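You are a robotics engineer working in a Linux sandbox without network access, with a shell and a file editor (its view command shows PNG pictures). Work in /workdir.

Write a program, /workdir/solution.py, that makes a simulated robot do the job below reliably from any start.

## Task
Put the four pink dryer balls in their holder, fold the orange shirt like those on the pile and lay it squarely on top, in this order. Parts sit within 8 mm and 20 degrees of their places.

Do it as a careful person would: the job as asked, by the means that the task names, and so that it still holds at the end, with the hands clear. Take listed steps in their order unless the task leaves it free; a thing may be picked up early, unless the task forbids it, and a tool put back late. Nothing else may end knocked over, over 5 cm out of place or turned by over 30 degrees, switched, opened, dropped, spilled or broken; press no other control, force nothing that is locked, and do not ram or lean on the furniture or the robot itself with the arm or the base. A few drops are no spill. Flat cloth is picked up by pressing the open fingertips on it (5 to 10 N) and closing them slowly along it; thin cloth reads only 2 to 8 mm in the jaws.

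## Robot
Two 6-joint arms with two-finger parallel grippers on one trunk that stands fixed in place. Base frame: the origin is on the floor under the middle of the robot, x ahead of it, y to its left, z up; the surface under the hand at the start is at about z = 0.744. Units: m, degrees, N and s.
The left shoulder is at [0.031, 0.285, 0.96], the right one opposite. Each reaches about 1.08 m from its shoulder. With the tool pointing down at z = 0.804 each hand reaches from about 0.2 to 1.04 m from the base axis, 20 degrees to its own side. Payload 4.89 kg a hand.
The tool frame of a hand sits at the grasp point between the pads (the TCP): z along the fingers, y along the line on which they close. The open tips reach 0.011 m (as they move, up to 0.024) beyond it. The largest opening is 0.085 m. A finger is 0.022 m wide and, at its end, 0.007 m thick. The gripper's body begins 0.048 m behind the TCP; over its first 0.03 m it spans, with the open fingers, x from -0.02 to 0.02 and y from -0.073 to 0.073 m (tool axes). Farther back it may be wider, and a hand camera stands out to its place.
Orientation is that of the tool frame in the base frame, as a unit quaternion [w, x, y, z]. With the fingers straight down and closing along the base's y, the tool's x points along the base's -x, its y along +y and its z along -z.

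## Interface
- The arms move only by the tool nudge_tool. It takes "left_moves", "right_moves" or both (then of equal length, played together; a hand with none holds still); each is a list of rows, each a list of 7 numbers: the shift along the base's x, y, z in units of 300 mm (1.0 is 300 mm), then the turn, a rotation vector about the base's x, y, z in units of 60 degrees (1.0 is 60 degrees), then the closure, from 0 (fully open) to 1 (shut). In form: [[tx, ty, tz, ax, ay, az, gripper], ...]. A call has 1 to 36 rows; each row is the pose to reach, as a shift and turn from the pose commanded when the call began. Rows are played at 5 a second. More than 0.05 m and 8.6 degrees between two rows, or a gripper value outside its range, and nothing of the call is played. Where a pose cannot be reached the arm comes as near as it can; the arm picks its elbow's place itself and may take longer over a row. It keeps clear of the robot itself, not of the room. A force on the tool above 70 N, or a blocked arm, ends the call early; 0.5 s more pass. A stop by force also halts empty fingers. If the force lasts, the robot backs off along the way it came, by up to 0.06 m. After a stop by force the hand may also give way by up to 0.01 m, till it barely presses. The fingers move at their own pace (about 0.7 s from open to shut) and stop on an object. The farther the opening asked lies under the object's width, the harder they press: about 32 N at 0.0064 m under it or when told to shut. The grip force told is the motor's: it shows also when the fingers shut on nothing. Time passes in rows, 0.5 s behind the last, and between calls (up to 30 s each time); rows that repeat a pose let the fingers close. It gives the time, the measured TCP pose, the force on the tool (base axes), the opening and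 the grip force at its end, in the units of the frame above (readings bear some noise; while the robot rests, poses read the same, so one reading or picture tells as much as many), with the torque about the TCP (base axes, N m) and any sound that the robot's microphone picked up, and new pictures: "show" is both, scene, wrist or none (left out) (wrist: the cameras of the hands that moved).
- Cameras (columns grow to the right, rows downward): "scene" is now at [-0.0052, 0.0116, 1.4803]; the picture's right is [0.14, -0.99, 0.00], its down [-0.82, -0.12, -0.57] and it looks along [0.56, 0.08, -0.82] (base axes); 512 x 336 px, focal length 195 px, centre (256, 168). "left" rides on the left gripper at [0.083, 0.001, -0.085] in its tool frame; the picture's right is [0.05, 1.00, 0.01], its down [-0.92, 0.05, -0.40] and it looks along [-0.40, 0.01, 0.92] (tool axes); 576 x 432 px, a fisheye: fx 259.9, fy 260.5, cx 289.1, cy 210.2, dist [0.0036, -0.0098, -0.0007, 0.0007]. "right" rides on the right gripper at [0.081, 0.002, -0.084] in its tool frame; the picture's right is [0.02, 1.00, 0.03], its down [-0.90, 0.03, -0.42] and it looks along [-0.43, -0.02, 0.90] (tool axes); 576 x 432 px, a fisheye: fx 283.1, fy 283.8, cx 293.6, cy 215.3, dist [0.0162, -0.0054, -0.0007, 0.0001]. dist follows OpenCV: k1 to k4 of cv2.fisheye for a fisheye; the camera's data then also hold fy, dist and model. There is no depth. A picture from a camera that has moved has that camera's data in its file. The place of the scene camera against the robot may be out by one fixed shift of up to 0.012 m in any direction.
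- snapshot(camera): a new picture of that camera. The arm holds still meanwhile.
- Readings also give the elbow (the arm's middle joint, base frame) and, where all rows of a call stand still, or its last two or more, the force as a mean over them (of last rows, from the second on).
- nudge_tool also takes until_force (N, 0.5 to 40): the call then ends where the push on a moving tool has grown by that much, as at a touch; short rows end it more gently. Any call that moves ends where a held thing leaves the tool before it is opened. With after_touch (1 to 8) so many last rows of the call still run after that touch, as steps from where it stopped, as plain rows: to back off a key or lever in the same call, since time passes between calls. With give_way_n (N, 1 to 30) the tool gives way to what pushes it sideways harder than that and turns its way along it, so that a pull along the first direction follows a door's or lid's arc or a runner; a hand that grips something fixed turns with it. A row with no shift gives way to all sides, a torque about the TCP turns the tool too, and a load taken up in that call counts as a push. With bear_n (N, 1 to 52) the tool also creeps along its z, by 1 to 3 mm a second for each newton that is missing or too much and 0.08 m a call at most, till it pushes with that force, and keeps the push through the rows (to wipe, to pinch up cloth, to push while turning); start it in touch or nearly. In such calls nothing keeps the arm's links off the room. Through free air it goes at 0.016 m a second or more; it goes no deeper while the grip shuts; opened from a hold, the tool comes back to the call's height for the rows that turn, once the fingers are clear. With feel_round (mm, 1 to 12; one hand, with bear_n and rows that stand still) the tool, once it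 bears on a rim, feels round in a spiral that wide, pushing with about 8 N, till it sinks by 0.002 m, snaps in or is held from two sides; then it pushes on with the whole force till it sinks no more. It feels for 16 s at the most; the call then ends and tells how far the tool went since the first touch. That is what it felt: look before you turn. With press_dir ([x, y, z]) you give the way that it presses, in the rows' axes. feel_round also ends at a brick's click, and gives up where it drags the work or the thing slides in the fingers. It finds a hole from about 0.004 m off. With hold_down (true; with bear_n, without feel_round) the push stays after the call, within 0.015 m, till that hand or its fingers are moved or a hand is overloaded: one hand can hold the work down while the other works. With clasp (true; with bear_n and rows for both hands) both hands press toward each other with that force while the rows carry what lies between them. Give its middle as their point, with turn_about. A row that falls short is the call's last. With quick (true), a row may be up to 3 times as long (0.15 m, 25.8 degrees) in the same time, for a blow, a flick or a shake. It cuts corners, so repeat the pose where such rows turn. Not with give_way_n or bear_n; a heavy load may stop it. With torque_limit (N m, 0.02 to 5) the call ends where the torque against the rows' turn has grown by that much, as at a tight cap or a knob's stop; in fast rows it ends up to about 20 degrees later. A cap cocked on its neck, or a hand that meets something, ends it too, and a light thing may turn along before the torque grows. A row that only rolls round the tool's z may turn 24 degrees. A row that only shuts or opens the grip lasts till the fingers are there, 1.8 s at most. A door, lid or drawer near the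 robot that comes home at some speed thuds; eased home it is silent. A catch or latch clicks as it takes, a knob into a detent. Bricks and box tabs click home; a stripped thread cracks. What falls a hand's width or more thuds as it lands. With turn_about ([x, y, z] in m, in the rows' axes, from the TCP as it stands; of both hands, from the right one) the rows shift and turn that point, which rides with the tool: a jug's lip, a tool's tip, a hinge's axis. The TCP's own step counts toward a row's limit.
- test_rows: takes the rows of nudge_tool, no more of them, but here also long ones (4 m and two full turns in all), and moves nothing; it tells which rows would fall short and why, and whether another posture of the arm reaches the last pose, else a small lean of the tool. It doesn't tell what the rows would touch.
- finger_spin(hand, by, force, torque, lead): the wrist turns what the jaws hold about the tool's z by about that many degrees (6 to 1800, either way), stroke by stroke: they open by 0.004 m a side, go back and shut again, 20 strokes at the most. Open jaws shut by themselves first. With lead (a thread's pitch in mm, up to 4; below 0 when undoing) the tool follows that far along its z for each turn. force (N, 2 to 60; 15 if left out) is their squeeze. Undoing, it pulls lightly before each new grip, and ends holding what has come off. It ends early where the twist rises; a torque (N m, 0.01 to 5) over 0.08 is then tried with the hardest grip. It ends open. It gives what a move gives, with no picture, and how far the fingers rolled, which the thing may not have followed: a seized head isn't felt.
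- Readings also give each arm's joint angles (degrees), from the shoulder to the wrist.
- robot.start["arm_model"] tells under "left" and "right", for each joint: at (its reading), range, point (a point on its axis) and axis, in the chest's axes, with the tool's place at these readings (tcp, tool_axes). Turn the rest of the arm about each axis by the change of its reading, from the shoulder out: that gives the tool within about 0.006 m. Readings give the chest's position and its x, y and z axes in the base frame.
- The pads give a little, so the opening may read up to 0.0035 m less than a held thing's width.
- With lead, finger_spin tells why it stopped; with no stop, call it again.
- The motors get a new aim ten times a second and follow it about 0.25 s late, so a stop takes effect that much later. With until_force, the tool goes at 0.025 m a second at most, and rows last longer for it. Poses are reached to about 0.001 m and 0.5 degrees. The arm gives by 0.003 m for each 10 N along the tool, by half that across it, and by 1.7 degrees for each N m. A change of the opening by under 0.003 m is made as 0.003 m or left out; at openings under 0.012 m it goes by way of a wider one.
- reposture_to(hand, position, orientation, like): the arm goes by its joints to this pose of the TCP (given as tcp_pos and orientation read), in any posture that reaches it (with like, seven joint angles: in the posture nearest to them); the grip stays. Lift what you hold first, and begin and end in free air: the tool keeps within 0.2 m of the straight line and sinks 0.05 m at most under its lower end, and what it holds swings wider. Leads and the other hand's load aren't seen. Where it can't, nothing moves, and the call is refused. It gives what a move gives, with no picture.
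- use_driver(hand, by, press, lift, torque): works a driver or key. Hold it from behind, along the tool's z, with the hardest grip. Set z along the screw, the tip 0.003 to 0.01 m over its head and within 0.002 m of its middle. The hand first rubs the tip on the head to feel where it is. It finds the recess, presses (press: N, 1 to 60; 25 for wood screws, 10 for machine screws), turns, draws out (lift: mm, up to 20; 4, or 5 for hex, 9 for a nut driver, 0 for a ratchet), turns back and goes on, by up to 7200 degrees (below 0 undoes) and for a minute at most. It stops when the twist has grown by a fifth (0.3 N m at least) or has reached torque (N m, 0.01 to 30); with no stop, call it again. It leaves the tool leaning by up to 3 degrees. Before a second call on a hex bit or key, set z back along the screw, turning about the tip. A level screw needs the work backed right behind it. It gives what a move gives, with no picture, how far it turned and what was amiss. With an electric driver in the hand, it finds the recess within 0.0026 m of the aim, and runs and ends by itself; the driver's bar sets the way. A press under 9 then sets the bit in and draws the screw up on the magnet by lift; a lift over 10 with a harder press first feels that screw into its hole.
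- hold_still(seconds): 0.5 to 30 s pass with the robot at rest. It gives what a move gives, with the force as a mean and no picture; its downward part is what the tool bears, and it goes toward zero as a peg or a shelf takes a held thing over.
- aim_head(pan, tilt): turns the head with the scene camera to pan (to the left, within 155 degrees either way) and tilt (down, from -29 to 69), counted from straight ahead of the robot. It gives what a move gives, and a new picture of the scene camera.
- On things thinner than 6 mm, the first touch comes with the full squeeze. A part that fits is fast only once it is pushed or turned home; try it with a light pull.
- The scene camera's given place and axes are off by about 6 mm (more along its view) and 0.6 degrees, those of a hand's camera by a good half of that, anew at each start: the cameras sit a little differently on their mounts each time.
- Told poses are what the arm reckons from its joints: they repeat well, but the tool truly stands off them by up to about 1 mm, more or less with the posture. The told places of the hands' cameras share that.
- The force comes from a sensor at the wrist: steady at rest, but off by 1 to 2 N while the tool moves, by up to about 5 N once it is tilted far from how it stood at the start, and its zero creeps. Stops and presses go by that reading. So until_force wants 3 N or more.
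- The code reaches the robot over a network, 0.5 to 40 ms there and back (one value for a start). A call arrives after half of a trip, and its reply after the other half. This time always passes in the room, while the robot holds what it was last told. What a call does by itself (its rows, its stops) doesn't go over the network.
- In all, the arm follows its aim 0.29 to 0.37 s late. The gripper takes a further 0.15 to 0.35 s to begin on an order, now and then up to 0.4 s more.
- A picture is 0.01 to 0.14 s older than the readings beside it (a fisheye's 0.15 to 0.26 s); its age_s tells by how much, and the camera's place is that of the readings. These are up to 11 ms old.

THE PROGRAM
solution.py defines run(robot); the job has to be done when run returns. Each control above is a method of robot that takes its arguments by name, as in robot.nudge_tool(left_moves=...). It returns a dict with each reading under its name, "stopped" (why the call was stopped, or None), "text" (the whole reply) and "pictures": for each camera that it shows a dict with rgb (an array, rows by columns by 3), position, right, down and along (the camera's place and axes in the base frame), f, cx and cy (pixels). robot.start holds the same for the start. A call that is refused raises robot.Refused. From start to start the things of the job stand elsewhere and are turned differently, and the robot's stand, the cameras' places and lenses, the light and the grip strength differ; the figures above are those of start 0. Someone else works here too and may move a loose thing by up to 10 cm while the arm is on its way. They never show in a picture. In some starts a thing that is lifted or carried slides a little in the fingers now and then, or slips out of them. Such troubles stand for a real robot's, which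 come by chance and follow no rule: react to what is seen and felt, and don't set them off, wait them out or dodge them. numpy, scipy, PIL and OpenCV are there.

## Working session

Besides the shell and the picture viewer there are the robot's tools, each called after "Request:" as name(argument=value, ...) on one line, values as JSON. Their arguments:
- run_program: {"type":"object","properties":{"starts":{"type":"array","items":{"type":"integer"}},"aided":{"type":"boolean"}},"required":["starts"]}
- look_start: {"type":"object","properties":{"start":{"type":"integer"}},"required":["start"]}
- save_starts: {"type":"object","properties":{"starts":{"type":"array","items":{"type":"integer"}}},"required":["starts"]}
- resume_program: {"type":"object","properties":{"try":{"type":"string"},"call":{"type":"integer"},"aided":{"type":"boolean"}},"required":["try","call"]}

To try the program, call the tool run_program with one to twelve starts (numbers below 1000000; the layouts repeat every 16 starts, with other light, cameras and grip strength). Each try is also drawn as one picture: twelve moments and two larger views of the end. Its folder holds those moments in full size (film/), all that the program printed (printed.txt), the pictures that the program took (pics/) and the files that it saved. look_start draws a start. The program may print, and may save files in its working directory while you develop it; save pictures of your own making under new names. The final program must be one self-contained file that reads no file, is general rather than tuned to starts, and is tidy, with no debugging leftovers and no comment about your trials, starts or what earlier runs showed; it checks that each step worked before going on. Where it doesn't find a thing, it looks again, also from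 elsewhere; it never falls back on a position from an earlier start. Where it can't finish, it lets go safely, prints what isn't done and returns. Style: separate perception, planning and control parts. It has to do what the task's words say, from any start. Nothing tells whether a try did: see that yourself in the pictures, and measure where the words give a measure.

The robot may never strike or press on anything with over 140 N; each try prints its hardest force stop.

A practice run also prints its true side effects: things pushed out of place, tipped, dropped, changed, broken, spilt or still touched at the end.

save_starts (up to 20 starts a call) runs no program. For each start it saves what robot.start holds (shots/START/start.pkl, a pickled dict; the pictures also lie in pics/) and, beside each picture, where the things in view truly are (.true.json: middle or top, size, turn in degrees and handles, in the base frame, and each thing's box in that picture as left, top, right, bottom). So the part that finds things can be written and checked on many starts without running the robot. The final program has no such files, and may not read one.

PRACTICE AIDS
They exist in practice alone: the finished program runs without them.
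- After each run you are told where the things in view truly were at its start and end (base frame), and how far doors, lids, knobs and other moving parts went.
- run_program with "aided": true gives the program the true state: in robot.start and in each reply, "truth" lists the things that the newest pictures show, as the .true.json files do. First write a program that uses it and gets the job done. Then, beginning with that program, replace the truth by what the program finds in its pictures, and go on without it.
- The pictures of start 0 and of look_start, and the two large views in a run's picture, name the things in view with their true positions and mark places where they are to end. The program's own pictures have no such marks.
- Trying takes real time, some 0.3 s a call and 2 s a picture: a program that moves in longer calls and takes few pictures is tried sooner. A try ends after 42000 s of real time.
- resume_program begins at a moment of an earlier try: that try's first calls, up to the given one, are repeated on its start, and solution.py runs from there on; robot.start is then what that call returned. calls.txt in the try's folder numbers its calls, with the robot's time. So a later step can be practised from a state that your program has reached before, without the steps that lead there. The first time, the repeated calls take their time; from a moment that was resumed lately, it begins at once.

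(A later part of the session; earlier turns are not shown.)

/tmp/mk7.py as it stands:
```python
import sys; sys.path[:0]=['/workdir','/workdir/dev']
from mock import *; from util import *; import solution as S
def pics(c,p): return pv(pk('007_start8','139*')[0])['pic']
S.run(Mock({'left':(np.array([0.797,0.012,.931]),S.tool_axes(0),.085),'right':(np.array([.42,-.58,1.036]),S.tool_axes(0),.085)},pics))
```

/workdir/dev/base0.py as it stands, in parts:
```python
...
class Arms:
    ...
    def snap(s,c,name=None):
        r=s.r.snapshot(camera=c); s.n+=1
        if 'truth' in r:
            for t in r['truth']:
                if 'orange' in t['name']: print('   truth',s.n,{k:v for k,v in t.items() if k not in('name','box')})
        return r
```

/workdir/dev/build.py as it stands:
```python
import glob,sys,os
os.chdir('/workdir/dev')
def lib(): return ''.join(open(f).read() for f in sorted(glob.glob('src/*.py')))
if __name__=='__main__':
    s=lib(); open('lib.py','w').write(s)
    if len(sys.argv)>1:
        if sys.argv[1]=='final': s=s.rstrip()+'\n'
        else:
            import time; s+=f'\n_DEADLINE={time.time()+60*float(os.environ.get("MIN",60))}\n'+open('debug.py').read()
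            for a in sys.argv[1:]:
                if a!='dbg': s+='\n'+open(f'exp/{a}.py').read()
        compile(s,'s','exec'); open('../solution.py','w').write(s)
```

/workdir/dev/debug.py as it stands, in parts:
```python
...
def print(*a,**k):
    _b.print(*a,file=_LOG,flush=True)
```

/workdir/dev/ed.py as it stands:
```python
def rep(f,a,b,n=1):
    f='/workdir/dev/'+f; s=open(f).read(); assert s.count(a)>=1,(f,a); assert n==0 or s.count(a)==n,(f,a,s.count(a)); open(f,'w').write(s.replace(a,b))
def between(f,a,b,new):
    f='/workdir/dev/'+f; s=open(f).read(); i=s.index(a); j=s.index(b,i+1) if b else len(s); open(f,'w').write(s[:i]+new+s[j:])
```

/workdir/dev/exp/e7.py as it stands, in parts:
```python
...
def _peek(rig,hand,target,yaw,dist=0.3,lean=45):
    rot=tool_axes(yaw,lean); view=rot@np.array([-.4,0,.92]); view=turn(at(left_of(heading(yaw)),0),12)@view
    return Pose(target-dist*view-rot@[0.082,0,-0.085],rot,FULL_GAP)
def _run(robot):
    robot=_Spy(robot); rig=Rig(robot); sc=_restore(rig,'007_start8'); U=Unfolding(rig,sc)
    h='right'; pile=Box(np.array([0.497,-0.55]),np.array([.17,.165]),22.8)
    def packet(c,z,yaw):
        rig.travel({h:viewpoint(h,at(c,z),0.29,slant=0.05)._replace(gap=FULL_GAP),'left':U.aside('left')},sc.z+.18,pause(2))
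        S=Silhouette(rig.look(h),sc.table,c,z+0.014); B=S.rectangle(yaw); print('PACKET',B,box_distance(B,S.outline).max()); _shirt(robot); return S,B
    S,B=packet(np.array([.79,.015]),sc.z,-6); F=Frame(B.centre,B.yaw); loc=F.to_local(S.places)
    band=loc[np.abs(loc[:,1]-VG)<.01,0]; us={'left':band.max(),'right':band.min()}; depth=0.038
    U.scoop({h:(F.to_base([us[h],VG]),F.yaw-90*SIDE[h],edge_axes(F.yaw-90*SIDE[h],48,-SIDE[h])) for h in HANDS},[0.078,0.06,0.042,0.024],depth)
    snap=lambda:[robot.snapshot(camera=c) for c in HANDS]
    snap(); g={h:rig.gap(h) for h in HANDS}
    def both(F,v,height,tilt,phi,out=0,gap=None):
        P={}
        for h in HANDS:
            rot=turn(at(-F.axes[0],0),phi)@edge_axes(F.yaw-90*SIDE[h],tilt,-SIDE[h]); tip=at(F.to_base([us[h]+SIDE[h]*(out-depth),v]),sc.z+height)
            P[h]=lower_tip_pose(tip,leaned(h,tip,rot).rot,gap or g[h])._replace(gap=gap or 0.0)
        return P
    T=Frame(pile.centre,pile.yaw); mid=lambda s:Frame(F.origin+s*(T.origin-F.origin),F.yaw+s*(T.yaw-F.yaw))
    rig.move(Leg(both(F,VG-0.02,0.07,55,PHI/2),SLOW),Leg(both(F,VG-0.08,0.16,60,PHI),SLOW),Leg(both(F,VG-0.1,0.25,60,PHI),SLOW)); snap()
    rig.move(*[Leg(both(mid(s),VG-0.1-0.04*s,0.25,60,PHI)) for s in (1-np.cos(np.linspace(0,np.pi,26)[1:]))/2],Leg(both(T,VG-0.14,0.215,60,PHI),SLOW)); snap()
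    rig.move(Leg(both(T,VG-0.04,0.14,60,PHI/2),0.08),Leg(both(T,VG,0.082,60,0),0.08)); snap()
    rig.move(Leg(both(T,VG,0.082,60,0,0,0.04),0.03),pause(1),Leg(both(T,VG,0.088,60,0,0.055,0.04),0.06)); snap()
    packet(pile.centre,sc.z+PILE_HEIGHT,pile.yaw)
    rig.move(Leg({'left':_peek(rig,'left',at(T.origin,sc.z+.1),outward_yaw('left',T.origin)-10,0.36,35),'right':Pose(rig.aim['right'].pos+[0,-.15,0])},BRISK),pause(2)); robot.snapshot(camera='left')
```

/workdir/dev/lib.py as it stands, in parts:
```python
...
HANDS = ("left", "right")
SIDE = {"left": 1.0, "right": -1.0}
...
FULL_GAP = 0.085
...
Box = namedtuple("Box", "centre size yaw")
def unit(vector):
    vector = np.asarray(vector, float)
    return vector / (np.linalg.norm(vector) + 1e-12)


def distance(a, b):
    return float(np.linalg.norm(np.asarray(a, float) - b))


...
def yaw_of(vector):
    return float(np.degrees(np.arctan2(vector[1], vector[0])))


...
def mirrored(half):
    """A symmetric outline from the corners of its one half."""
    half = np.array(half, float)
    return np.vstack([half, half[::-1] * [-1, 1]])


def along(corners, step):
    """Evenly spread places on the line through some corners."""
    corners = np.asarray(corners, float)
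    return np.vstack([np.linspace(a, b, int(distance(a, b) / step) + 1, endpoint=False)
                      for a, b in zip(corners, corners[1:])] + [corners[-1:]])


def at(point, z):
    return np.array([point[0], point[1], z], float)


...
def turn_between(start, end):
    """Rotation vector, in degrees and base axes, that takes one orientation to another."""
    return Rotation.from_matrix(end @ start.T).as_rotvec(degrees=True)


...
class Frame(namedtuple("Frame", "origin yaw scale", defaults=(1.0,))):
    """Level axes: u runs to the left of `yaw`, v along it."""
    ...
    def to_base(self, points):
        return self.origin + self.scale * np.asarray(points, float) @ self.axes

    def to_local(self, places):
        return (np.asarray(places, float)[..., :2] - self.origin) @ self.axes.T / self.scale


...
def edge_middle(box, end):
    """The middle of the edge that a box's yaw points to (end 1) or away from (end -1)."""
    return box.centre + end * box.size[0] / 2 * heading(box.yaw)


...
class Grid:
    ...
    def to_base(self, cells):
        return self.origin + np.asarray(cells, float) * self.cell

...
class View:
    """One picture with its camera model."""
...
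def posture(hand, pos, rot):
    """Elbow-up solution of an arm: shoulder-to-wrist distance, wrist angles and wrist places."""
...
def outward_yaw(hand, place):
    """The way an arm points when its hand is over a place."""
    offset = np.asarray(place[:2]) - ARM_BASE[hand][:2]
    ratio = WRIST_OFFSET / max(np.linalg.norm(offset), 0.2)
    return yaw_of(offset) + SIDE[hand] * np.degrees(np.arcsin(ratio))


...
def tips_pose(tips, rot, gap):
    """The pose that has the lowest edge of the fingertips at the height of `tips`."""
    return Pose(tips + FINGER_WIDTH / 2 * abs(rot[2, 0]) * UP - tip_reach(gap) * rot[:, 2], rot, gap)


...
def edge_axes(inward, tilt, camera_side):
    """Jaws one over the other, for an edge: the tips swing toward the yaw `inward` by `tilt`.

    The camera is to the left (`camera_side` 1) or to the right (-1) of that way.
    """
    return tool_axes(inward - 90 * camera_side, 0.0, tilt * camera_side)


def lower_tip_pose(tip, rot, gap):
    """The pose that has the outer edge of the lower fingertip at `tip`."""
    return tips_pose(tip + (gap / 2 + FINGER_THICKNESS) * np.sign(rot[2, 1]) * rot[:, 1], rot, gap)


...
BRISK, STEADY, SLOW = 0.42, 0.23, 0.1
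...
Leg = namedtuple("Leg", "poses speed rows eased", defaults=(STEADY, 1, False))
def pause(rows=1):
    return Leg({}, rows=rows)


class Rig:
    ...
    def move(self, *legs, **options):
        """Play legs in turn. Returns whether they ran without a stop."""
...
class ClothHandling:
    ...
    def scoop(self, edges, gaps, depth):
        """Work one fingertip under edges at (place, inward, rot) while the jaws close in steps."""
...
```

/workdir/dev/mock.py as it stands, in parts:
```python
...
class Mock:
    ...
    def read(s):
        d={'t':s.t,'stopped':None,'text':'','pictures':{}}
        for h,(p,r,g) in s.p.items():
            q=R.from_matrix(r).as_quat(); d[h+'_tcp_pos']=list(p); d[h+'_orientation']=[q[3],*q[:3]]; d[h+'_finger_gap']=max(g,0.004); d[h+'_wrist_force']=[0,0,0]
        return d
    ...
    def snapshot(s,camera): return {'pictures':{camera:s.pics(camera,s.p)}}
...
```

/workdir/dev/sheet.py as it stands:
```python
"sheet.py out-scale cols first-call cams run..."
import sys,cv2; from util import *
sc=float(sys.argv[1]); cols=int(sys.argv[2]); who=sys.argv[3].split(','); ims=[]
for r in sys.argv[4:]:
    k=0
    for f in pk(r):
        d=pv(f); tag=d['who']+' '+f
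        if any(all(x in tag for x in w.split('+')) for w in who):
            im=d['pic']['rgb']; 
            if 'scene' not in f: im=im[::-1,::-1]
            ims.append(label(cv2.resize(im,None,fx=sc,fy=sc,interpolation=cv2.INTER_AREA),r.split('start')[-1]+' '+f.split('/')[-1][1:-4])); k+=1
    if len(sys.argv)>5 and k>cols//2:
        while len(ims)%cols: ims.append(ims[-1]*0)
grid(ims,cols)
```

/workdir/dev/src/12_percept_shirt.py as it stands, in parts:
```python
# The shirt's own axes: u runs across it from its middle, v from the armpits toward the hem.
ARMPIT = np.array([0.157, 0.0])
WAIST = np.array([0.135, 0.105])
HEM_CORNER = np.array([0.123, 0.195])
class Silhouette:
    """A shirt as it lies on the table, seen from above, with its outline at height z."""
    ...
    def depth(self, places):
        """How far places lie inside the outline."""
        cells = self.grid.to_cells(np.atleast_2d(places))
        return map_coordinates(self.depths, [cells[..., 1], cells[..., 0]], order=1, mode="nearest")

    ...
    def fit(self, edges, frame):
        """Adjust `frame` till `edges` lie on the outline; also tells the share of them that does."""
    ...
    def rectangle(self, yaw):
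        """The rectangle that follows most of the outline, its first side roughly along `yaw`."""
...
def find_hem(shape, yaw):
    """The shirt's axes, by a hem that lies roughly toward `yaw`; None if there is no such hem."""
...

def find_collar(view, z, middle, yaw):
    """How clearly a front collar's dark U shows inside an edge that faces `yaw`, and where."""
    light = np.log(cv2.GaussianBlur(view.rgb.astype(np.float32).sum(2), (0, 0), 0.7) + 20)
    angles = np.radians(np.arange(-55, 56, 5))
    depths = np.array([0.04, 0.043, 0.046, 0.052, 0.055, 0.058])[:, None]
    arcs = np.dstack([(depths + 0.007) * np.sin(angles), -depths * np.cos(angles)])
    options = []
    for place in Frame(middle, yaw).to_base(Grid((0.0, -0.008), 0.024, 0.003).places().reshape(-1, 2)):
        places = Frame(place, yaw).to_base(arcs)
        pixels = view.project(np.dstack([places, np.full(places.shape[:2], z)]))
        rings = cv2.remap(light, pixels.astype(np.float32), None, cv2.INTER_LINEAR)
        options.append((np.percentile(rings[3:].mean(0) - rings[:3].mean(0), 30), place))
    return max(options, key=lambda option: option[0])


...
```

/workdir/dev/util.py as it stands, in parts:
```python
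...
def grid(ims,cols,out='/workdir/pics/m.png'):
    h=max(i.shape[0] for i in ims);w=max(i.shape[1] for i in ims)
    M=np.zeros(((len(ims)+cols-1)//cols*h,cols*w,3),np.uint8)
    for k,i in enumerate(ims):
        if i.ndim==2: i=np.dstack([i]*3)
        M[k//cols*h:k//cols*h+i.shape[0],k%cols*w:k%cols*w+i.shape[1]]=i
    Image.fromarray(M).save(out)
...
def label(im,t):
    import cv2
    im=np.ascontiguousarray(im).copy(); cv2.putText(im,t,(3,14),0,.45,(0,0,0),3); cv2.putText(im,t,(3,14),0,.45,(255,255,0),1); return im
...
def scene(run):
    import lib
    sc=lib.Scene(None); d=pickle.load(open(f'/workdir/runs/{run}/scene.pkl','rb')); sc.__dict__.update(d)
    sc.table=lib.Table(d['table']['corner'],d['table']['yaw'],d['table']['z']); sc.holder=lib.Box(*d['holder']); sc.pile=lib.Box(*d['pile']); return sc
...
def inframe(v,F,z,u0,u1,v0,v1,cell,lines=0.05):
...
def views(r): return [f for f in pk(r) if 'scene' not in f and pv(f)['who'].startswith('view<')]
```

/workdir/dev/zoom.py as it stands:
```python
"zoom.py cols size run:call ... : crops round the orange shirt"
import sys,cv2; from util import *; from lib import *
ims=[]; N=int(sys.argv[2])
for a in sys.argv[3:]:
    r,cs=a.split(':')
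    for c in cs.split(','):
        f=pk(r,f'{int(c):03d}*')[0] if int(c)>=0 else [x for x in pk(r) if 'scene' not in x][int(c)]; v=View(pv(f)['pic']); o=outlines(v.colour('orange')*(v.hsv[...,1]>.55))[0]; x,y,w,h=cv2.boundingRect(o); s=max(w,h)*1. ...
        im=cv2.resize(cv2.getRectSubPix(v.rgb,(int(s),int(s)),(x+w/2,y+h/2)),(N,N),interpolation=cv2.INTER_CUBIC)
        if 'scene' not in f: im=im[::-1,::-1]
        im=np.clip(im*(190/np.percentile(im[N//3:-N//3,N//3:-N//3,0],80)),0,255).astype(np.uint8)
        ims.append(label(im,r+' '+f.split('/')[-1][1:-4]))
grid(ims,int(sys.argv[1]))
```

View /workdir/pics/m.png

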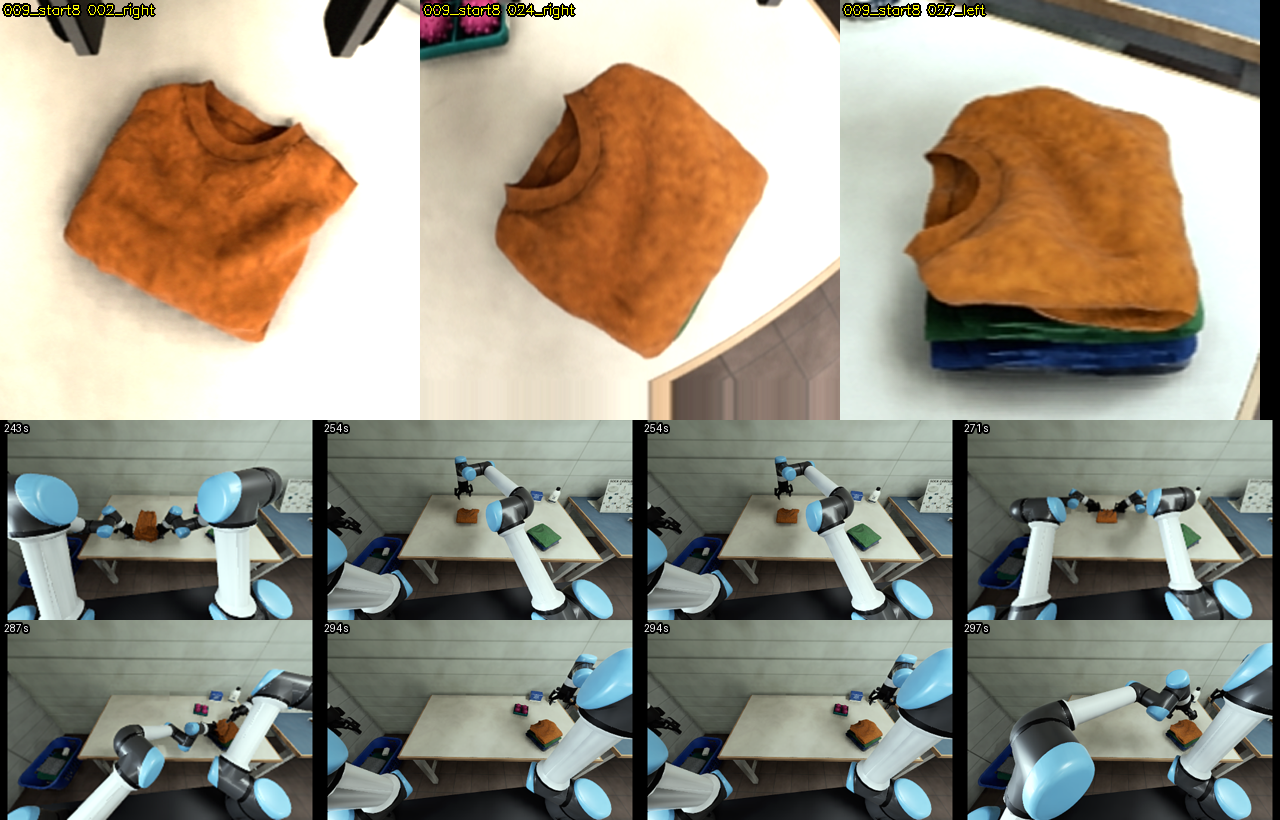

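```bash
cd /workdir/dev; python3 - <<'E'
s=open('exp/e7.py').read()
s=s.replace("edge_axes(F.yaw-90*SIDE[h],tilt,-SIDE[h]); tip","edge_axes(F.yaw-90*SIDE[h],tilt if h=='left' else 10,-SIDE[h]); tip")
s=s.replace("T=Frame(pile.centre,pile.yaw);","T=Frame(np.array([.55,-.15]),-30);")
s=s.replace("0.215,","0.142,").replace("0.14,60","0.067,60").replace("0.082,60","0.006,60").replace("0.088,60,0,0.055","0.03,60,0,0.045")
i=s.index("    packet(pile.centre,sc.z+PILE")
s=s[:i]+'''    S,B=packet(T.origin,sc.z,T.yaw); F=Frame(B.centre,B.yaw); T=Frame(pile.centre,pile.yaw); side=1; depth=0.05
    U.scoop({h:(edge_middle(B,1),B.yaw+180,edge_axes(B.yaw+180,48,side))},[0.085,0.065,0.045,0.024],depth)
    robot.snapshot(camera=h); g=rig.gap(h); vg=B.size[0]/2-depth
    def one(F,v,height,tilt,gap=None): return lower_tip_pose(at(F.to_base([0,v]),sc.z+height),edge_axes(F.yaw+180,tilt,side),gap or g)._replace(gap=gap or 0.0)
    rig.move(Leg({h:one(F,vg-.02,.07,45)},SLOW),Leg({h:one(F,vg-.09,.14,10)},SLOW),Leg({h:one(F,vg-.1,.24,0)},SLOW)); robot.snapshot(camera=h)
    rig.move(Leg({h:one(T,-.09,.24,0),'left':_peek(rig,'left',at(T.origin,sc.z+.1),outward_yaw('left',T.origin)-10,0.4,35)},0.15,eased=True),Leg({h:one(T,-.09,.2,0)},SLOW)); snap()
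    rig.move(Leg({h:one(T,vg-.035,.14,45)},0.08),Leg({h:one(T,vg,.08,64)},0.08)); snap()
    rig.move(Leg({h:one(T,vg,.08,64,.04)},0.03),pause(1),Leg({h:one(T,vg+.07,.085,64,.04)},0.06)); snap()
'''+s[i:]
s=s.replace("    h='right'; pile","""    def rows(P): return {h+'_moves':[[*((p.pos-rig.aim[h].pos)/.3).tolist(),*(turn_between(rig.aim[h].rot,p.rot)/60).tolist(),float(1-p.gap/FULL_GAP)] for p in ps] for h,ps in P.items()}
    for tilt in (10,30,48,62):
        for gap in (0,0.06):
            r=robot._r.test_rows(**rows({h:[tips_pose(np.array([.65,SIDE[h]*d,.9]),edge_axes(-90*SIDE[h],tilt,-SIDE[h]),gap) for d in np.arange(.15,0.005,-.01)] for h in HANDS})); print(tilt,gap,r if tilt==10 else r['text'][:330])
    print(robot._r.test_rows(left_moves=[[0,0,.1,0,0,0,0]]))
    h='right'; pile""")
open('exp/e8.py','w').write(s)
E
MIN=80 python3 build.py pre e8; echo "    def test_rows(s,**k): return {'text':''}" >> mock.py; cd /tmp/m_start8; python3 /tmp/mk7.py; cd /workdir/dev; python3 - <<'E'
from lib import *
for side in(1,-1):
  for p,y in(((.62,-.19,.74),-30),((.55,-.53,.82),23)):
    print(side,np.round(posture('right',*lower_tip_pose(np.array(p),edge_axes(y+180,55,side),0.02)[:2])[:4],2))
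E
```

```text
   BAD right [  0.99  41.13  16.28 -74.75] 1.013 [0.871 0.005 0.779]
   BAD right [  0.98  41.31  16.39 -74.64] 1.01 [0.863 0.006 0.777]
   BAD right [  0.98  41.59  16.53 -74.5 ] 1.006 [0.854 0.007 0.772]
   BAD right [  0.97  41.99  16.7  -74.33] 0.999 [0.843 0.008 0.766]
   BAD right [  0.97  41.99  16.7  -74.33] 0.999 [0.843 0.008 0.766]
   BAD right [  0.83  57.38   9.95 -65.24] 1.016 [0.739 0.022 1.   ]
1 [  0.68  72.36  23.68 -72.11]
1 [   0.61   75.14  -29.33 -113.17]
-1 [  0.68  72.36  23.68 107.89]
-1 [  0.61  75.14 -29.33  66.83]
```

Request:
resume_program(try="007_start8", call=138, aided=true)

```text
start 8: the program ran to its end; ended at 336 s after 57 calls; force stops 0; side effects: none; picture: runs/010_start8/film.png
truly, at the start (base frame, m): ball holder middle [0.824, -0.499, 0.75], turned -24.0 degrees; dryer ball middle [0.657, -0.349, 0.763], turned 97.0 degrees; dryer ball middle [0.607, -0.296, 0.763], turned -33.0 degrees; dryer ball middle [0.463, -0.311, 0.763], turned -7.0 degrees; dryer ball middle [0.851, -0.298, 0.763], turned -106.0 degrees; orange toddler shirt middle [0.549, 0.108, 0.759], its own corners (two of the hem, then the upper outer ends) [[0.461, 0.115, 0.738], [0.485, 0.185, 0.739], [0.586, 0.187, 0.738], [0.597, 0.061, 0.737]], the middle of its top edge [0.624, 0.155, 0.752], 20% lying open; folded toddler shirt middle [0.495, -0.55, 0.796]; folded toddler shirt middle [0.493, -0.544, 0.771]; folded toddler shirt middle [0.49, -0.552, 0.748]
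truly, at the end (base frame, m): ball holder middle [0.824, -0.499, 0.75], turned -24.0 degrees; dryer ball middle [0.839, -0.536, 0.767], turned 129.0 degrees; dryer ball middle [0.812, -0.459, 0.767], turned -13.0 degrees; dryer ball middle [0.782, -0.518, 0.767], turned 14.0 degrees; dryer ball middle [0.864, -0.485, 0.767], turned -90.0 degrees; orange toddler shirt middle [0.465, -0.58, 0.822], its own corners (two of the hem, then the upper outer ends) [[0.395, -0.562, 0.828], [0.454, -0.637, 0.81], [0.571, -0.593, 0.811], [0.515, -0.504, 0.825]], the middle of its top edge [0.535, -0.536, 0.824], 22% lying open; folded toddler shirt middle [0.494, -0.551, 0.794]; folded toddler shirt middle [0.493, -0.544, 0.77]; folded toddler shirt middle [0.49, -0.552, 0.747]
```

```bash
cd /workdir/dev; grep -v "^\[" ../runs/010_start8/log.txt | cut -c1-520; python3 sheet.py 0.5 6 left,right 010_start8
```

```text
10 0 {'stopped': None, 'text': 'every row is in reach', 'every row is in reach': '', 'truth': [{'name': 'ball holder', 'centre': [0.824, -0.499, 0.75], 'size': [0.131, 0.131, 0.028], 'yaw': -24.0, 'tilt': 0, 'foot_top_z': [0.736, 0.764]}, {'name': 'dryer ball', 'centre': [0.839, -0.536, 0.767], 'size': [0.054, 0.054, 0.053], 'yaw': 129.0, 'tilt': 0, 'foot_top_z': [0.74, 0.793]}, {'name': 'dryer ball', 'centre': [0.812, -0.459, 0.767], 'size': [0.054, 0.054, 0.053], 'yaw': -13.0, 'tilt': 0, 'foot_top_z': [0.74, 0.79
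10 0.06 {'stopped': None, 'text': 'every row is in reach', 'every row is in reach': '', 'truth': [{'name': 'ball holder', 'centre': [0.824, -0.499, 0.75], 'size': [0.131, 0.131, 0.028], 'yaw': -24.0, 'tilt': 0, 'foot_top_z': [0.736, 0.764]}, {'name': 'dryer ball', 'centre': [0.839, -0.536, 0.767], 'size': [0.054, 0.054, 0.053], 'yaw': 129.0, 'tilt': 0, 'foot_top_z': [0.74, 0.793]}, {'name': 'dryer ball', 'centre': [0.812, -0.459, 0.767], 'size': [0.054, 0.054, 0.053], 'yaw': -13.0, 'tilt': 0, 'foot_top_z': [0.74, 0
30 0 every row is in reach
30 0.06 every row is in reach
48 0 every row is in reach
48 0.06 every row is in reach
62 0 every row is in reach
62 0.06 every row is in reach
{'stopped': None, 'text': 'every row is in reach', 'every row is in reach': '', 'truth': [{'name': 'ball holder', 'centre': [0.824, -0.499, 0.75], 'size': [0.131, 0.131, 0.028], 'yaw': -24.0, 'tilt': 0, 'foot_top_z': [0.736, 0.764]}, {'name': 'dryer ball', 'centre': [0.839, -0.536, 0.767], 'size': [0.054, 0.054, 0.053], 'yaw': 129.0, 'tilt': 0, 'foot_top_z': [0.74, 0.793]}, {'name': 'dryer ball', 'centre': [0.812, -0.459, 0.767], 'size': [0.054, 0.054, 0.053], 'yaw': -13.0, 'tilt': 0, 'foot_top_z': [0.74, 0.793]}, 
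PACKET Box(centre=array([0.79649325, 0.0214635 ]), size=array([0.17844526, 0.18985192]), yaw=np.float64(-7.344233085414461)) 0.015981545308730596
   SHIRT  3 {'centre': [0.776, 0.012, 0.753], 'top_z': 0.781, 'own_corners': [[0.729, 0.066, 0.762], [0.733, -0.031, 0.747], [0.858, -0.069, 0.753], [0.865, 0.058, 0.751]], 'neck': [0.885, 0.008, 0.743], 'lies_open': 0.24}
PACKET Box(centre=array([ 0.55060203, -0.14026142]), size=array([0.18014022, 0.18485766]), yaw=np.float64(-24.29867399704612)) 0.007168672121523029
   SHIRT  25 {'centre': [0.529, -0.144, 0.752], 'top_z': 0.781, 'own_corners': [[0.501, -0.078, 0.761], [0.474, -0.171, 0.745], [0.586, -0.239, 0.746], [0.623, -0.135, 0.752]], 'neck': [0.634, -0.18, 0.751], 'lies_open': 0.23}
     TEXT right hand out of reach, approached as far as the arm can: row 18 (row 18: the arm would meet the other arm; short by 0.01 m and 2.0 degrees)
     TEXT right hand out of reach, approached as far as the arm can: row 2 (row 2: the arm would meet the other arm; short by 0.006 m and 2.0 degrees)
PACKET Box(centre=array([ 0.4808887 , -0.57010305]), size=array([0.16795605, 0.18047089]), yaw=np.float64(26.814877157767224)) 0.011769189661878732
   SHIRT  46 {'centre': [0.465, -0.58, 0.822], 'top_z': 0.854, 'own_corners': [[0.395, -0.562, 0.828], [0.454, -0.637, 0.81], [0.571, -0.593, 0.811], [0.515, -0.504, 0.825]], 'neck': [0.535, -0.536, 0.824], 'lies_open': 0.22}
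```

View /workdir/pics/m.png

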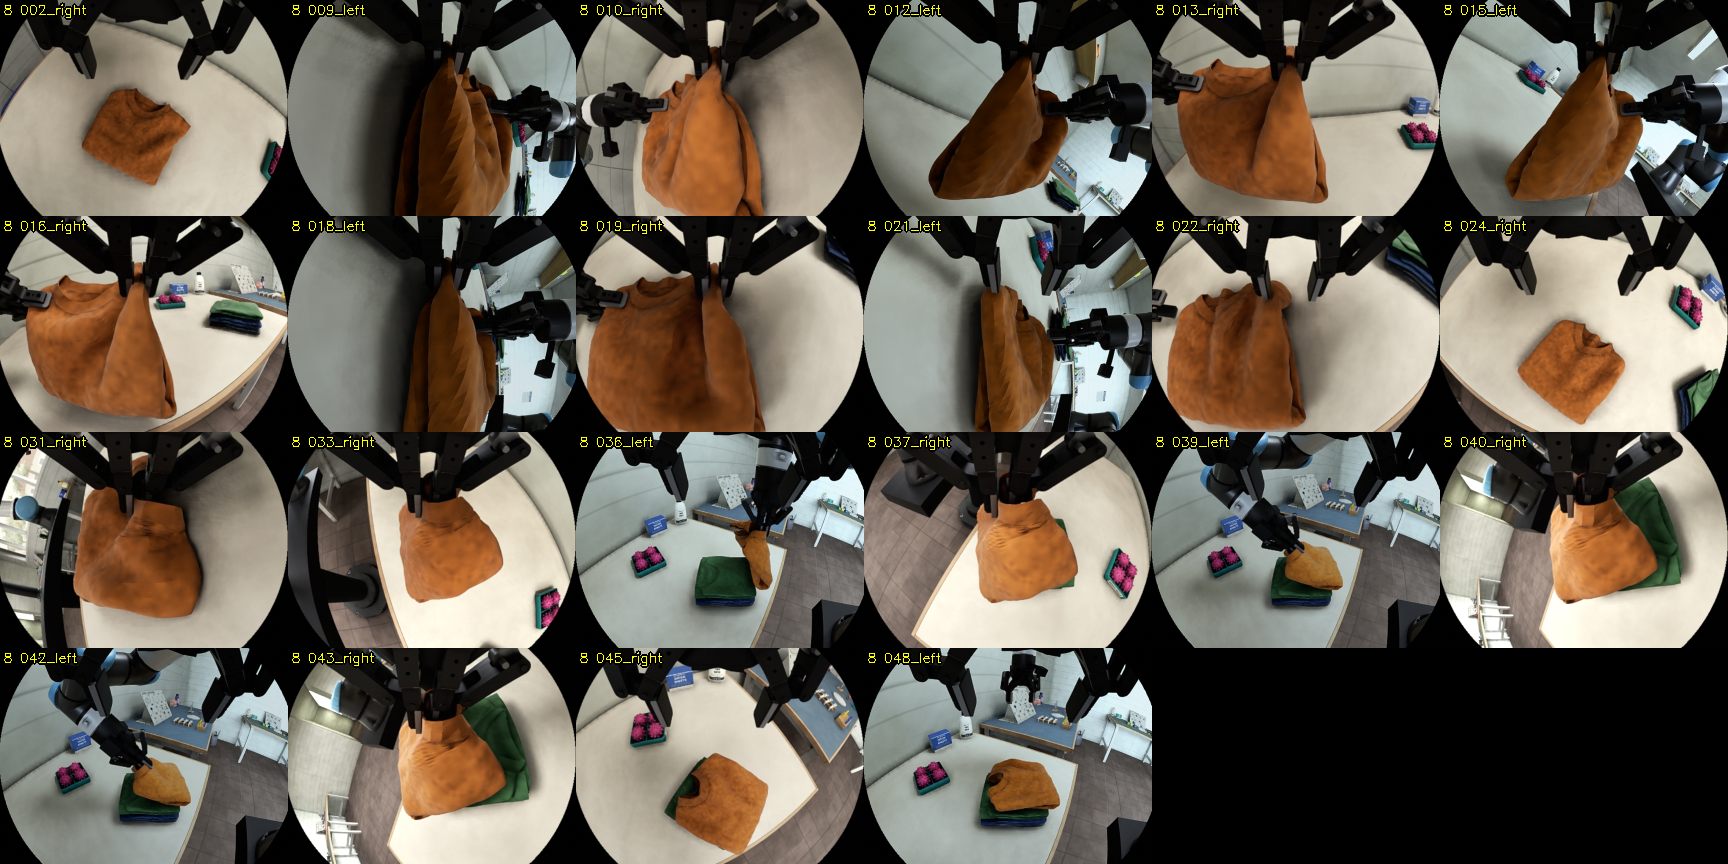

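```bash
cd /workdir/dev; tail -n 22 ../runs/010_start8/log.txt | cut -c1-220;  python3 zoom.py 4 400 010_start8:24,36,45,48
```

```text
[14] _run<run<<module> rows=31 dt=7.0 t=284.5 real=295 l:[0.497,-0.032,0.9] F[3.2,-0.9,-0.2] g7.6 r:[0.424,-0.151,0.904] F[-0.6,2.4,-1.1] g7.6 
[17] _run<run<<module> rows=18 dt=4.5 t=289.0 real=352 l:[0.631,-0.109,0.764] F[2.1,0.1,0.8] g7.2 r:[0.562,-0.23,0.769] F[-2.5,0.2,4.0] g7.6 
[20] _run<run<<module> rows=9 dt=2.6 t=291.6 real=381 l:[0.65,-0.079,0.8] F[3.0,0.0,-0.2] g39.5 r:[0.547,-0.256,0.792] F[-0.9,1.2,-0.4] g39.5 
[23] packet<_run<run rows=13q dt=3.3 t=294.9 real=388 l:[0.42,0.579,1.035] F[0.4,-0.5,0.0] g85.1 r:[0.615,-0.132,0.94] F[0.0,-0.5,0.2] g85.1 
PACKET Box(centre=array([ 0.55060203, -0.14026142]), size=array([0.18014022, 0.18485766]), yaw=np.float64(-24.29867399704612)) 0.007168672121523029
   SHIRT  25 {'centre': [0.529, -0.144, 0.752], 'top_z': 0.781, 'own_corners': [[0.501, -0.078, 0.761], [0.474, -0.171, 0.745], [0.586, -0.239, 0.746], [0.623, -0.135, 0.752]], 'neck': [0.634, -0.18, 0.751], 'lies_open':
[26] scoop<_run<run rows=10q dt=2.8 t=297.7 real=394 l:[0.421,0.58,1.036] F[0.4,-0.6,-0.3] g85.1 r:[0.617,-0.17,0.78] F[-1.8,0.9,1.2] g85.1 
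[27] scoop<_run<run rows=2 dt=1.5 t=299.2 real=402 r:[0.61,-0.167,0.777] F[-0.8,0.6,1.1] g65.4 
[28] scoop<_run<run rows=3 dt=1.9 t=301.1 real=416 r:[0.602,-0.163,0.773] F[-0.5,0.3,2.3] g45.2 
[29] scoop<_run<run rows=3 dt=2.6 t=303.7 real=439 r:[0.592,-0.159,0.766] F[-0.9,0.4,0.4] g23.9 
[30] scoop<_run<run rows=1 dt=1.7 t=305.4 real=456 r:[0.592,-0.159,0.766] F[-1.8,0.7,0.8] g7.6 
[32] _run<run<<module> rows=20 dt=4.7 t=310.1 real=506 r:[0.496,-0.115,1.0] F[-0.7,-0.2,-1.4] g7.2 
[34] _run<run<<module> rows=36 dt=7.9 t=318.0 real=586 l:[0.431,-0.195,1.078] F[1.4,-0.2,0.0] g85.1 r:[0.43,-0.491,1.001] F[0.1,0.3,-0.8] g6.8 
[35] _run<run<<module> rows=18 dt=4.3 t=322.3 real=631 l:[0.433,-0.387,1.089] F[2.1,-0.4,0.1] g85.1 r:[0.415,-0.584,0.96] F[-0.3,0.3,-0.7] g6.8 
[38] _run<run<<module> rows=24 dt=4.4 t=326.7 real=696 r:[0.512,-0.544,0.899] F[1.0,-0.6,0.3] g6.5 
     TEXT right hand out of reach, approached as far as the arm can: row 18 (row 18: the arm would meet the other arm; short by 0.01 m and 2.0 degrees)
[41] _run<run<<module> rows=26 dt=1.8 t=328.5 real=715 r:[0.511,-0.544,0.9] F[1.0,-0.6,0.3] g6.5 
     TEXT right hand out of reach, approached as far as the arm can: row 2 (row 2: the arm would meet the other arm; short by 0.006 m and 2.0 degrees)
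[44] packet<_run<run rows=15q dt=3.7 t=332.2 real=741 l:[0.42,0.58,1.036] F[0.4,-0.2,-0.4] g85.1 r:[0.554,-0.587,1.012] F[-0.4,0.3,-0.5] g85.1 
PACKET Box(centre=array([ 0.4808887 , -0.57010305]), size=array([0.16795605, 0.18047089]), yaw=np.float64(26.814877157767224)) 0.011769189661878732
   SHIRT  46 {'centre': [0.465, -0.58, 0.822], 'top_z': 0.854, 'own_corners': [[0.395, -0.562, 0.828], [0.454, -0.637, 0.81], [0.571, -0.593, 0.811], [0.515, -0.504, 0.825]], 'neck': [0.535, -0.536, 0.824], 'lies_open': 
[47] _run<run<<module> rows=14q dt=3.7 t=335.9 real=744 l:[0.444,-0.415,1.061] F[1.5,-1.2,-0.2] g85.1 r:[0.553,-0.738,1.012] F[-0.4,0.2,-0.6] g85.1 
```

View /workdir/pics/m.png

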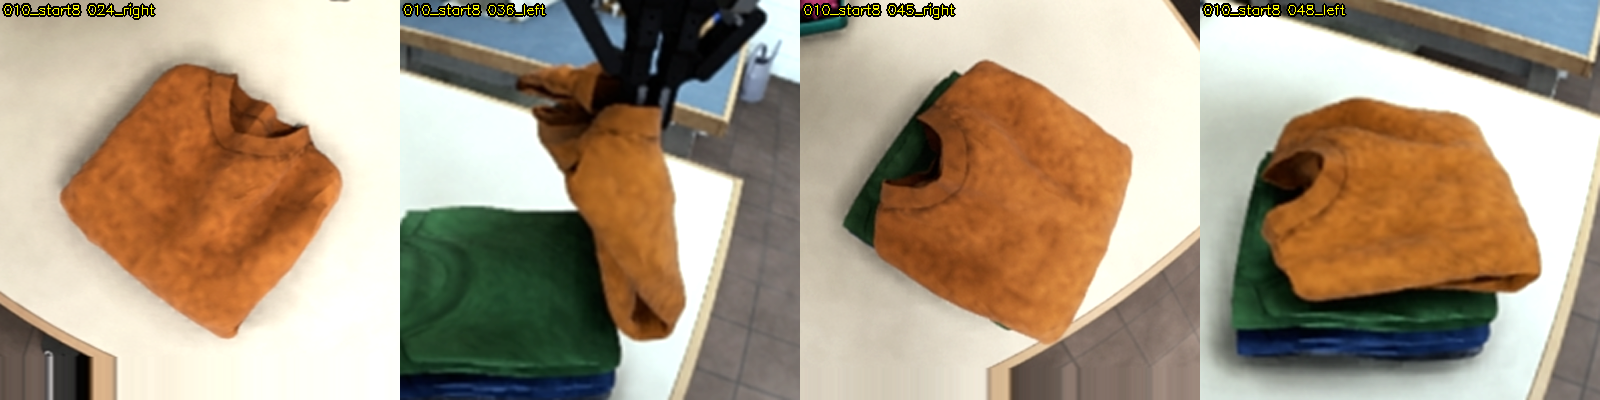

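```bash
cd /workdir/dev; python3 - <<'E'
from ed import *
rep('src/12_percept_shirt.py','''ARMPIT = np.array([0.157, 0.0])
''','''NECKLINE = np.array([(0.09, -0.154), (0.06, -0.165), (0.048, -0.177), (0.035, -0.171), (0.015, -0.167)])
ARMPIT = np.array([0.157, 0.0])
''')
rep('src/12_percept_shirt.py','''def find_collar(''','''def find_body(shape, hem):
    """The shirt's axes by both hem and neckline; None unless the collar lies out flat."""
    edges = along(mirrored(NECKLINE), 0.004)
    guesses = [Frame(hem.to_base([u, v]), hem.yaw) for u in np.arange(-0.04, 0.041, 0.005)
               for v in np.arange(-0.025, 0.026, 0.005)]
    guesses.sort(key=lambda frame: np.minimum(np.abs(shape.depth(frame.to_base(edges))), 0.008).sum())
    neck, _ = shape.fit(edges, guesses[0])
    misses = np.abs(shape.depth(neck.to_base(edges[np.abs(edges[:, 0]) < 0.065])))
    top, bottom = neck.to_base([0, NECKLINE[2, 1]]), hem.to_base([0, HEM_CORNER[1]])
    scale = distance(top, bottom) / (HEM_CORNER[1] - NECKLINE[2, 1])
    frame = Frame(bottom + scale * HEM_CORNER[1] * unit(top - bottom), yaw_of(bottom - top), scale)
    return frame, neck, misses


def find_collar(''')
E
python3 build.py; cat > t5.py <<'E'
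import cv2; from util import *; from lib import *
ims=[]
for s,k in [(s,1) for s in(0,2,3,4,5,6,7,8,9,10,13)]+[(0,3),(7,3),(8,3),(6,3)]:
    r=f'007_start{s}'; sc=scene(r); v=View(pv(views(r)[k])['pic']); S=Silhouette(v,sc.table,v.pos[:2],sc.z+.004); H=find_hem(S,-15)
    F,N,m=find_body(S,H); v2=View(pv(views(r)[2])['pic']) if k==1 else v
    im,px=inframe(v,F,sc.z+.004,-.16,.16,-.21,-.06,.001,0)
    for p in mirrored(NECKLINE): cv2.circle(im,tuple(px(F._replace(scale=1).to_local(N.to_base(p))).tolist()),1,(0,0,255),-1)
    c=[find_collar(w,sc.z+.006,F.to_base([0,-.177]),F.yaw+180)[0] for w in(v,v2)]
    ims.append(label(im,f'{s} s{F.scale:.2f} n{N.scale:.2f} m{m.mean()*1e3:.1f}/{m.max()*1e3:.1f} c{c[0]:.2f}/{c[1]:.2f}'))
grid(ims,5)
for r,c,z in(('009_start8',2,0),('009_start8',24,.072),('010_start8',24,0),('010_start8',45,.072),('008_start8',21,0),('008_start8',45,.072)):
    sc=scene('007_start8'); v=View(pv(pk(r,f'{c:03d}*')[0])['pic']); S=Silhouette(v,sc.table,v.pos[:2],sc.z+z+.014); B=S.rectangle(0)
    print(r,c,[round(float(find_collar(v,sc.z+z+.02,edge_middle(Box(B.centre,np.roll(B.size,k),B.yaw+90*k),1),B.yaw+90*k)[0]),3) for k in range(4)])
E
python3 t5.py
```

```text
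009_start8 2 [0.208, 0.047, 0.022, 0.069]
009_start8 24 [0.252, 0.026, 0.045, 0.004]
010_start8 24 [0.151, 0.014, 0.025, 0.167]
010_start8 45 [0.154, 0.112, -0.006, 0.074]
008_start8 21 [0.155, 0.114, 0.018, 0.172]
008_start8 45 [0.172, 0.05, 0.058, 0.034]
```

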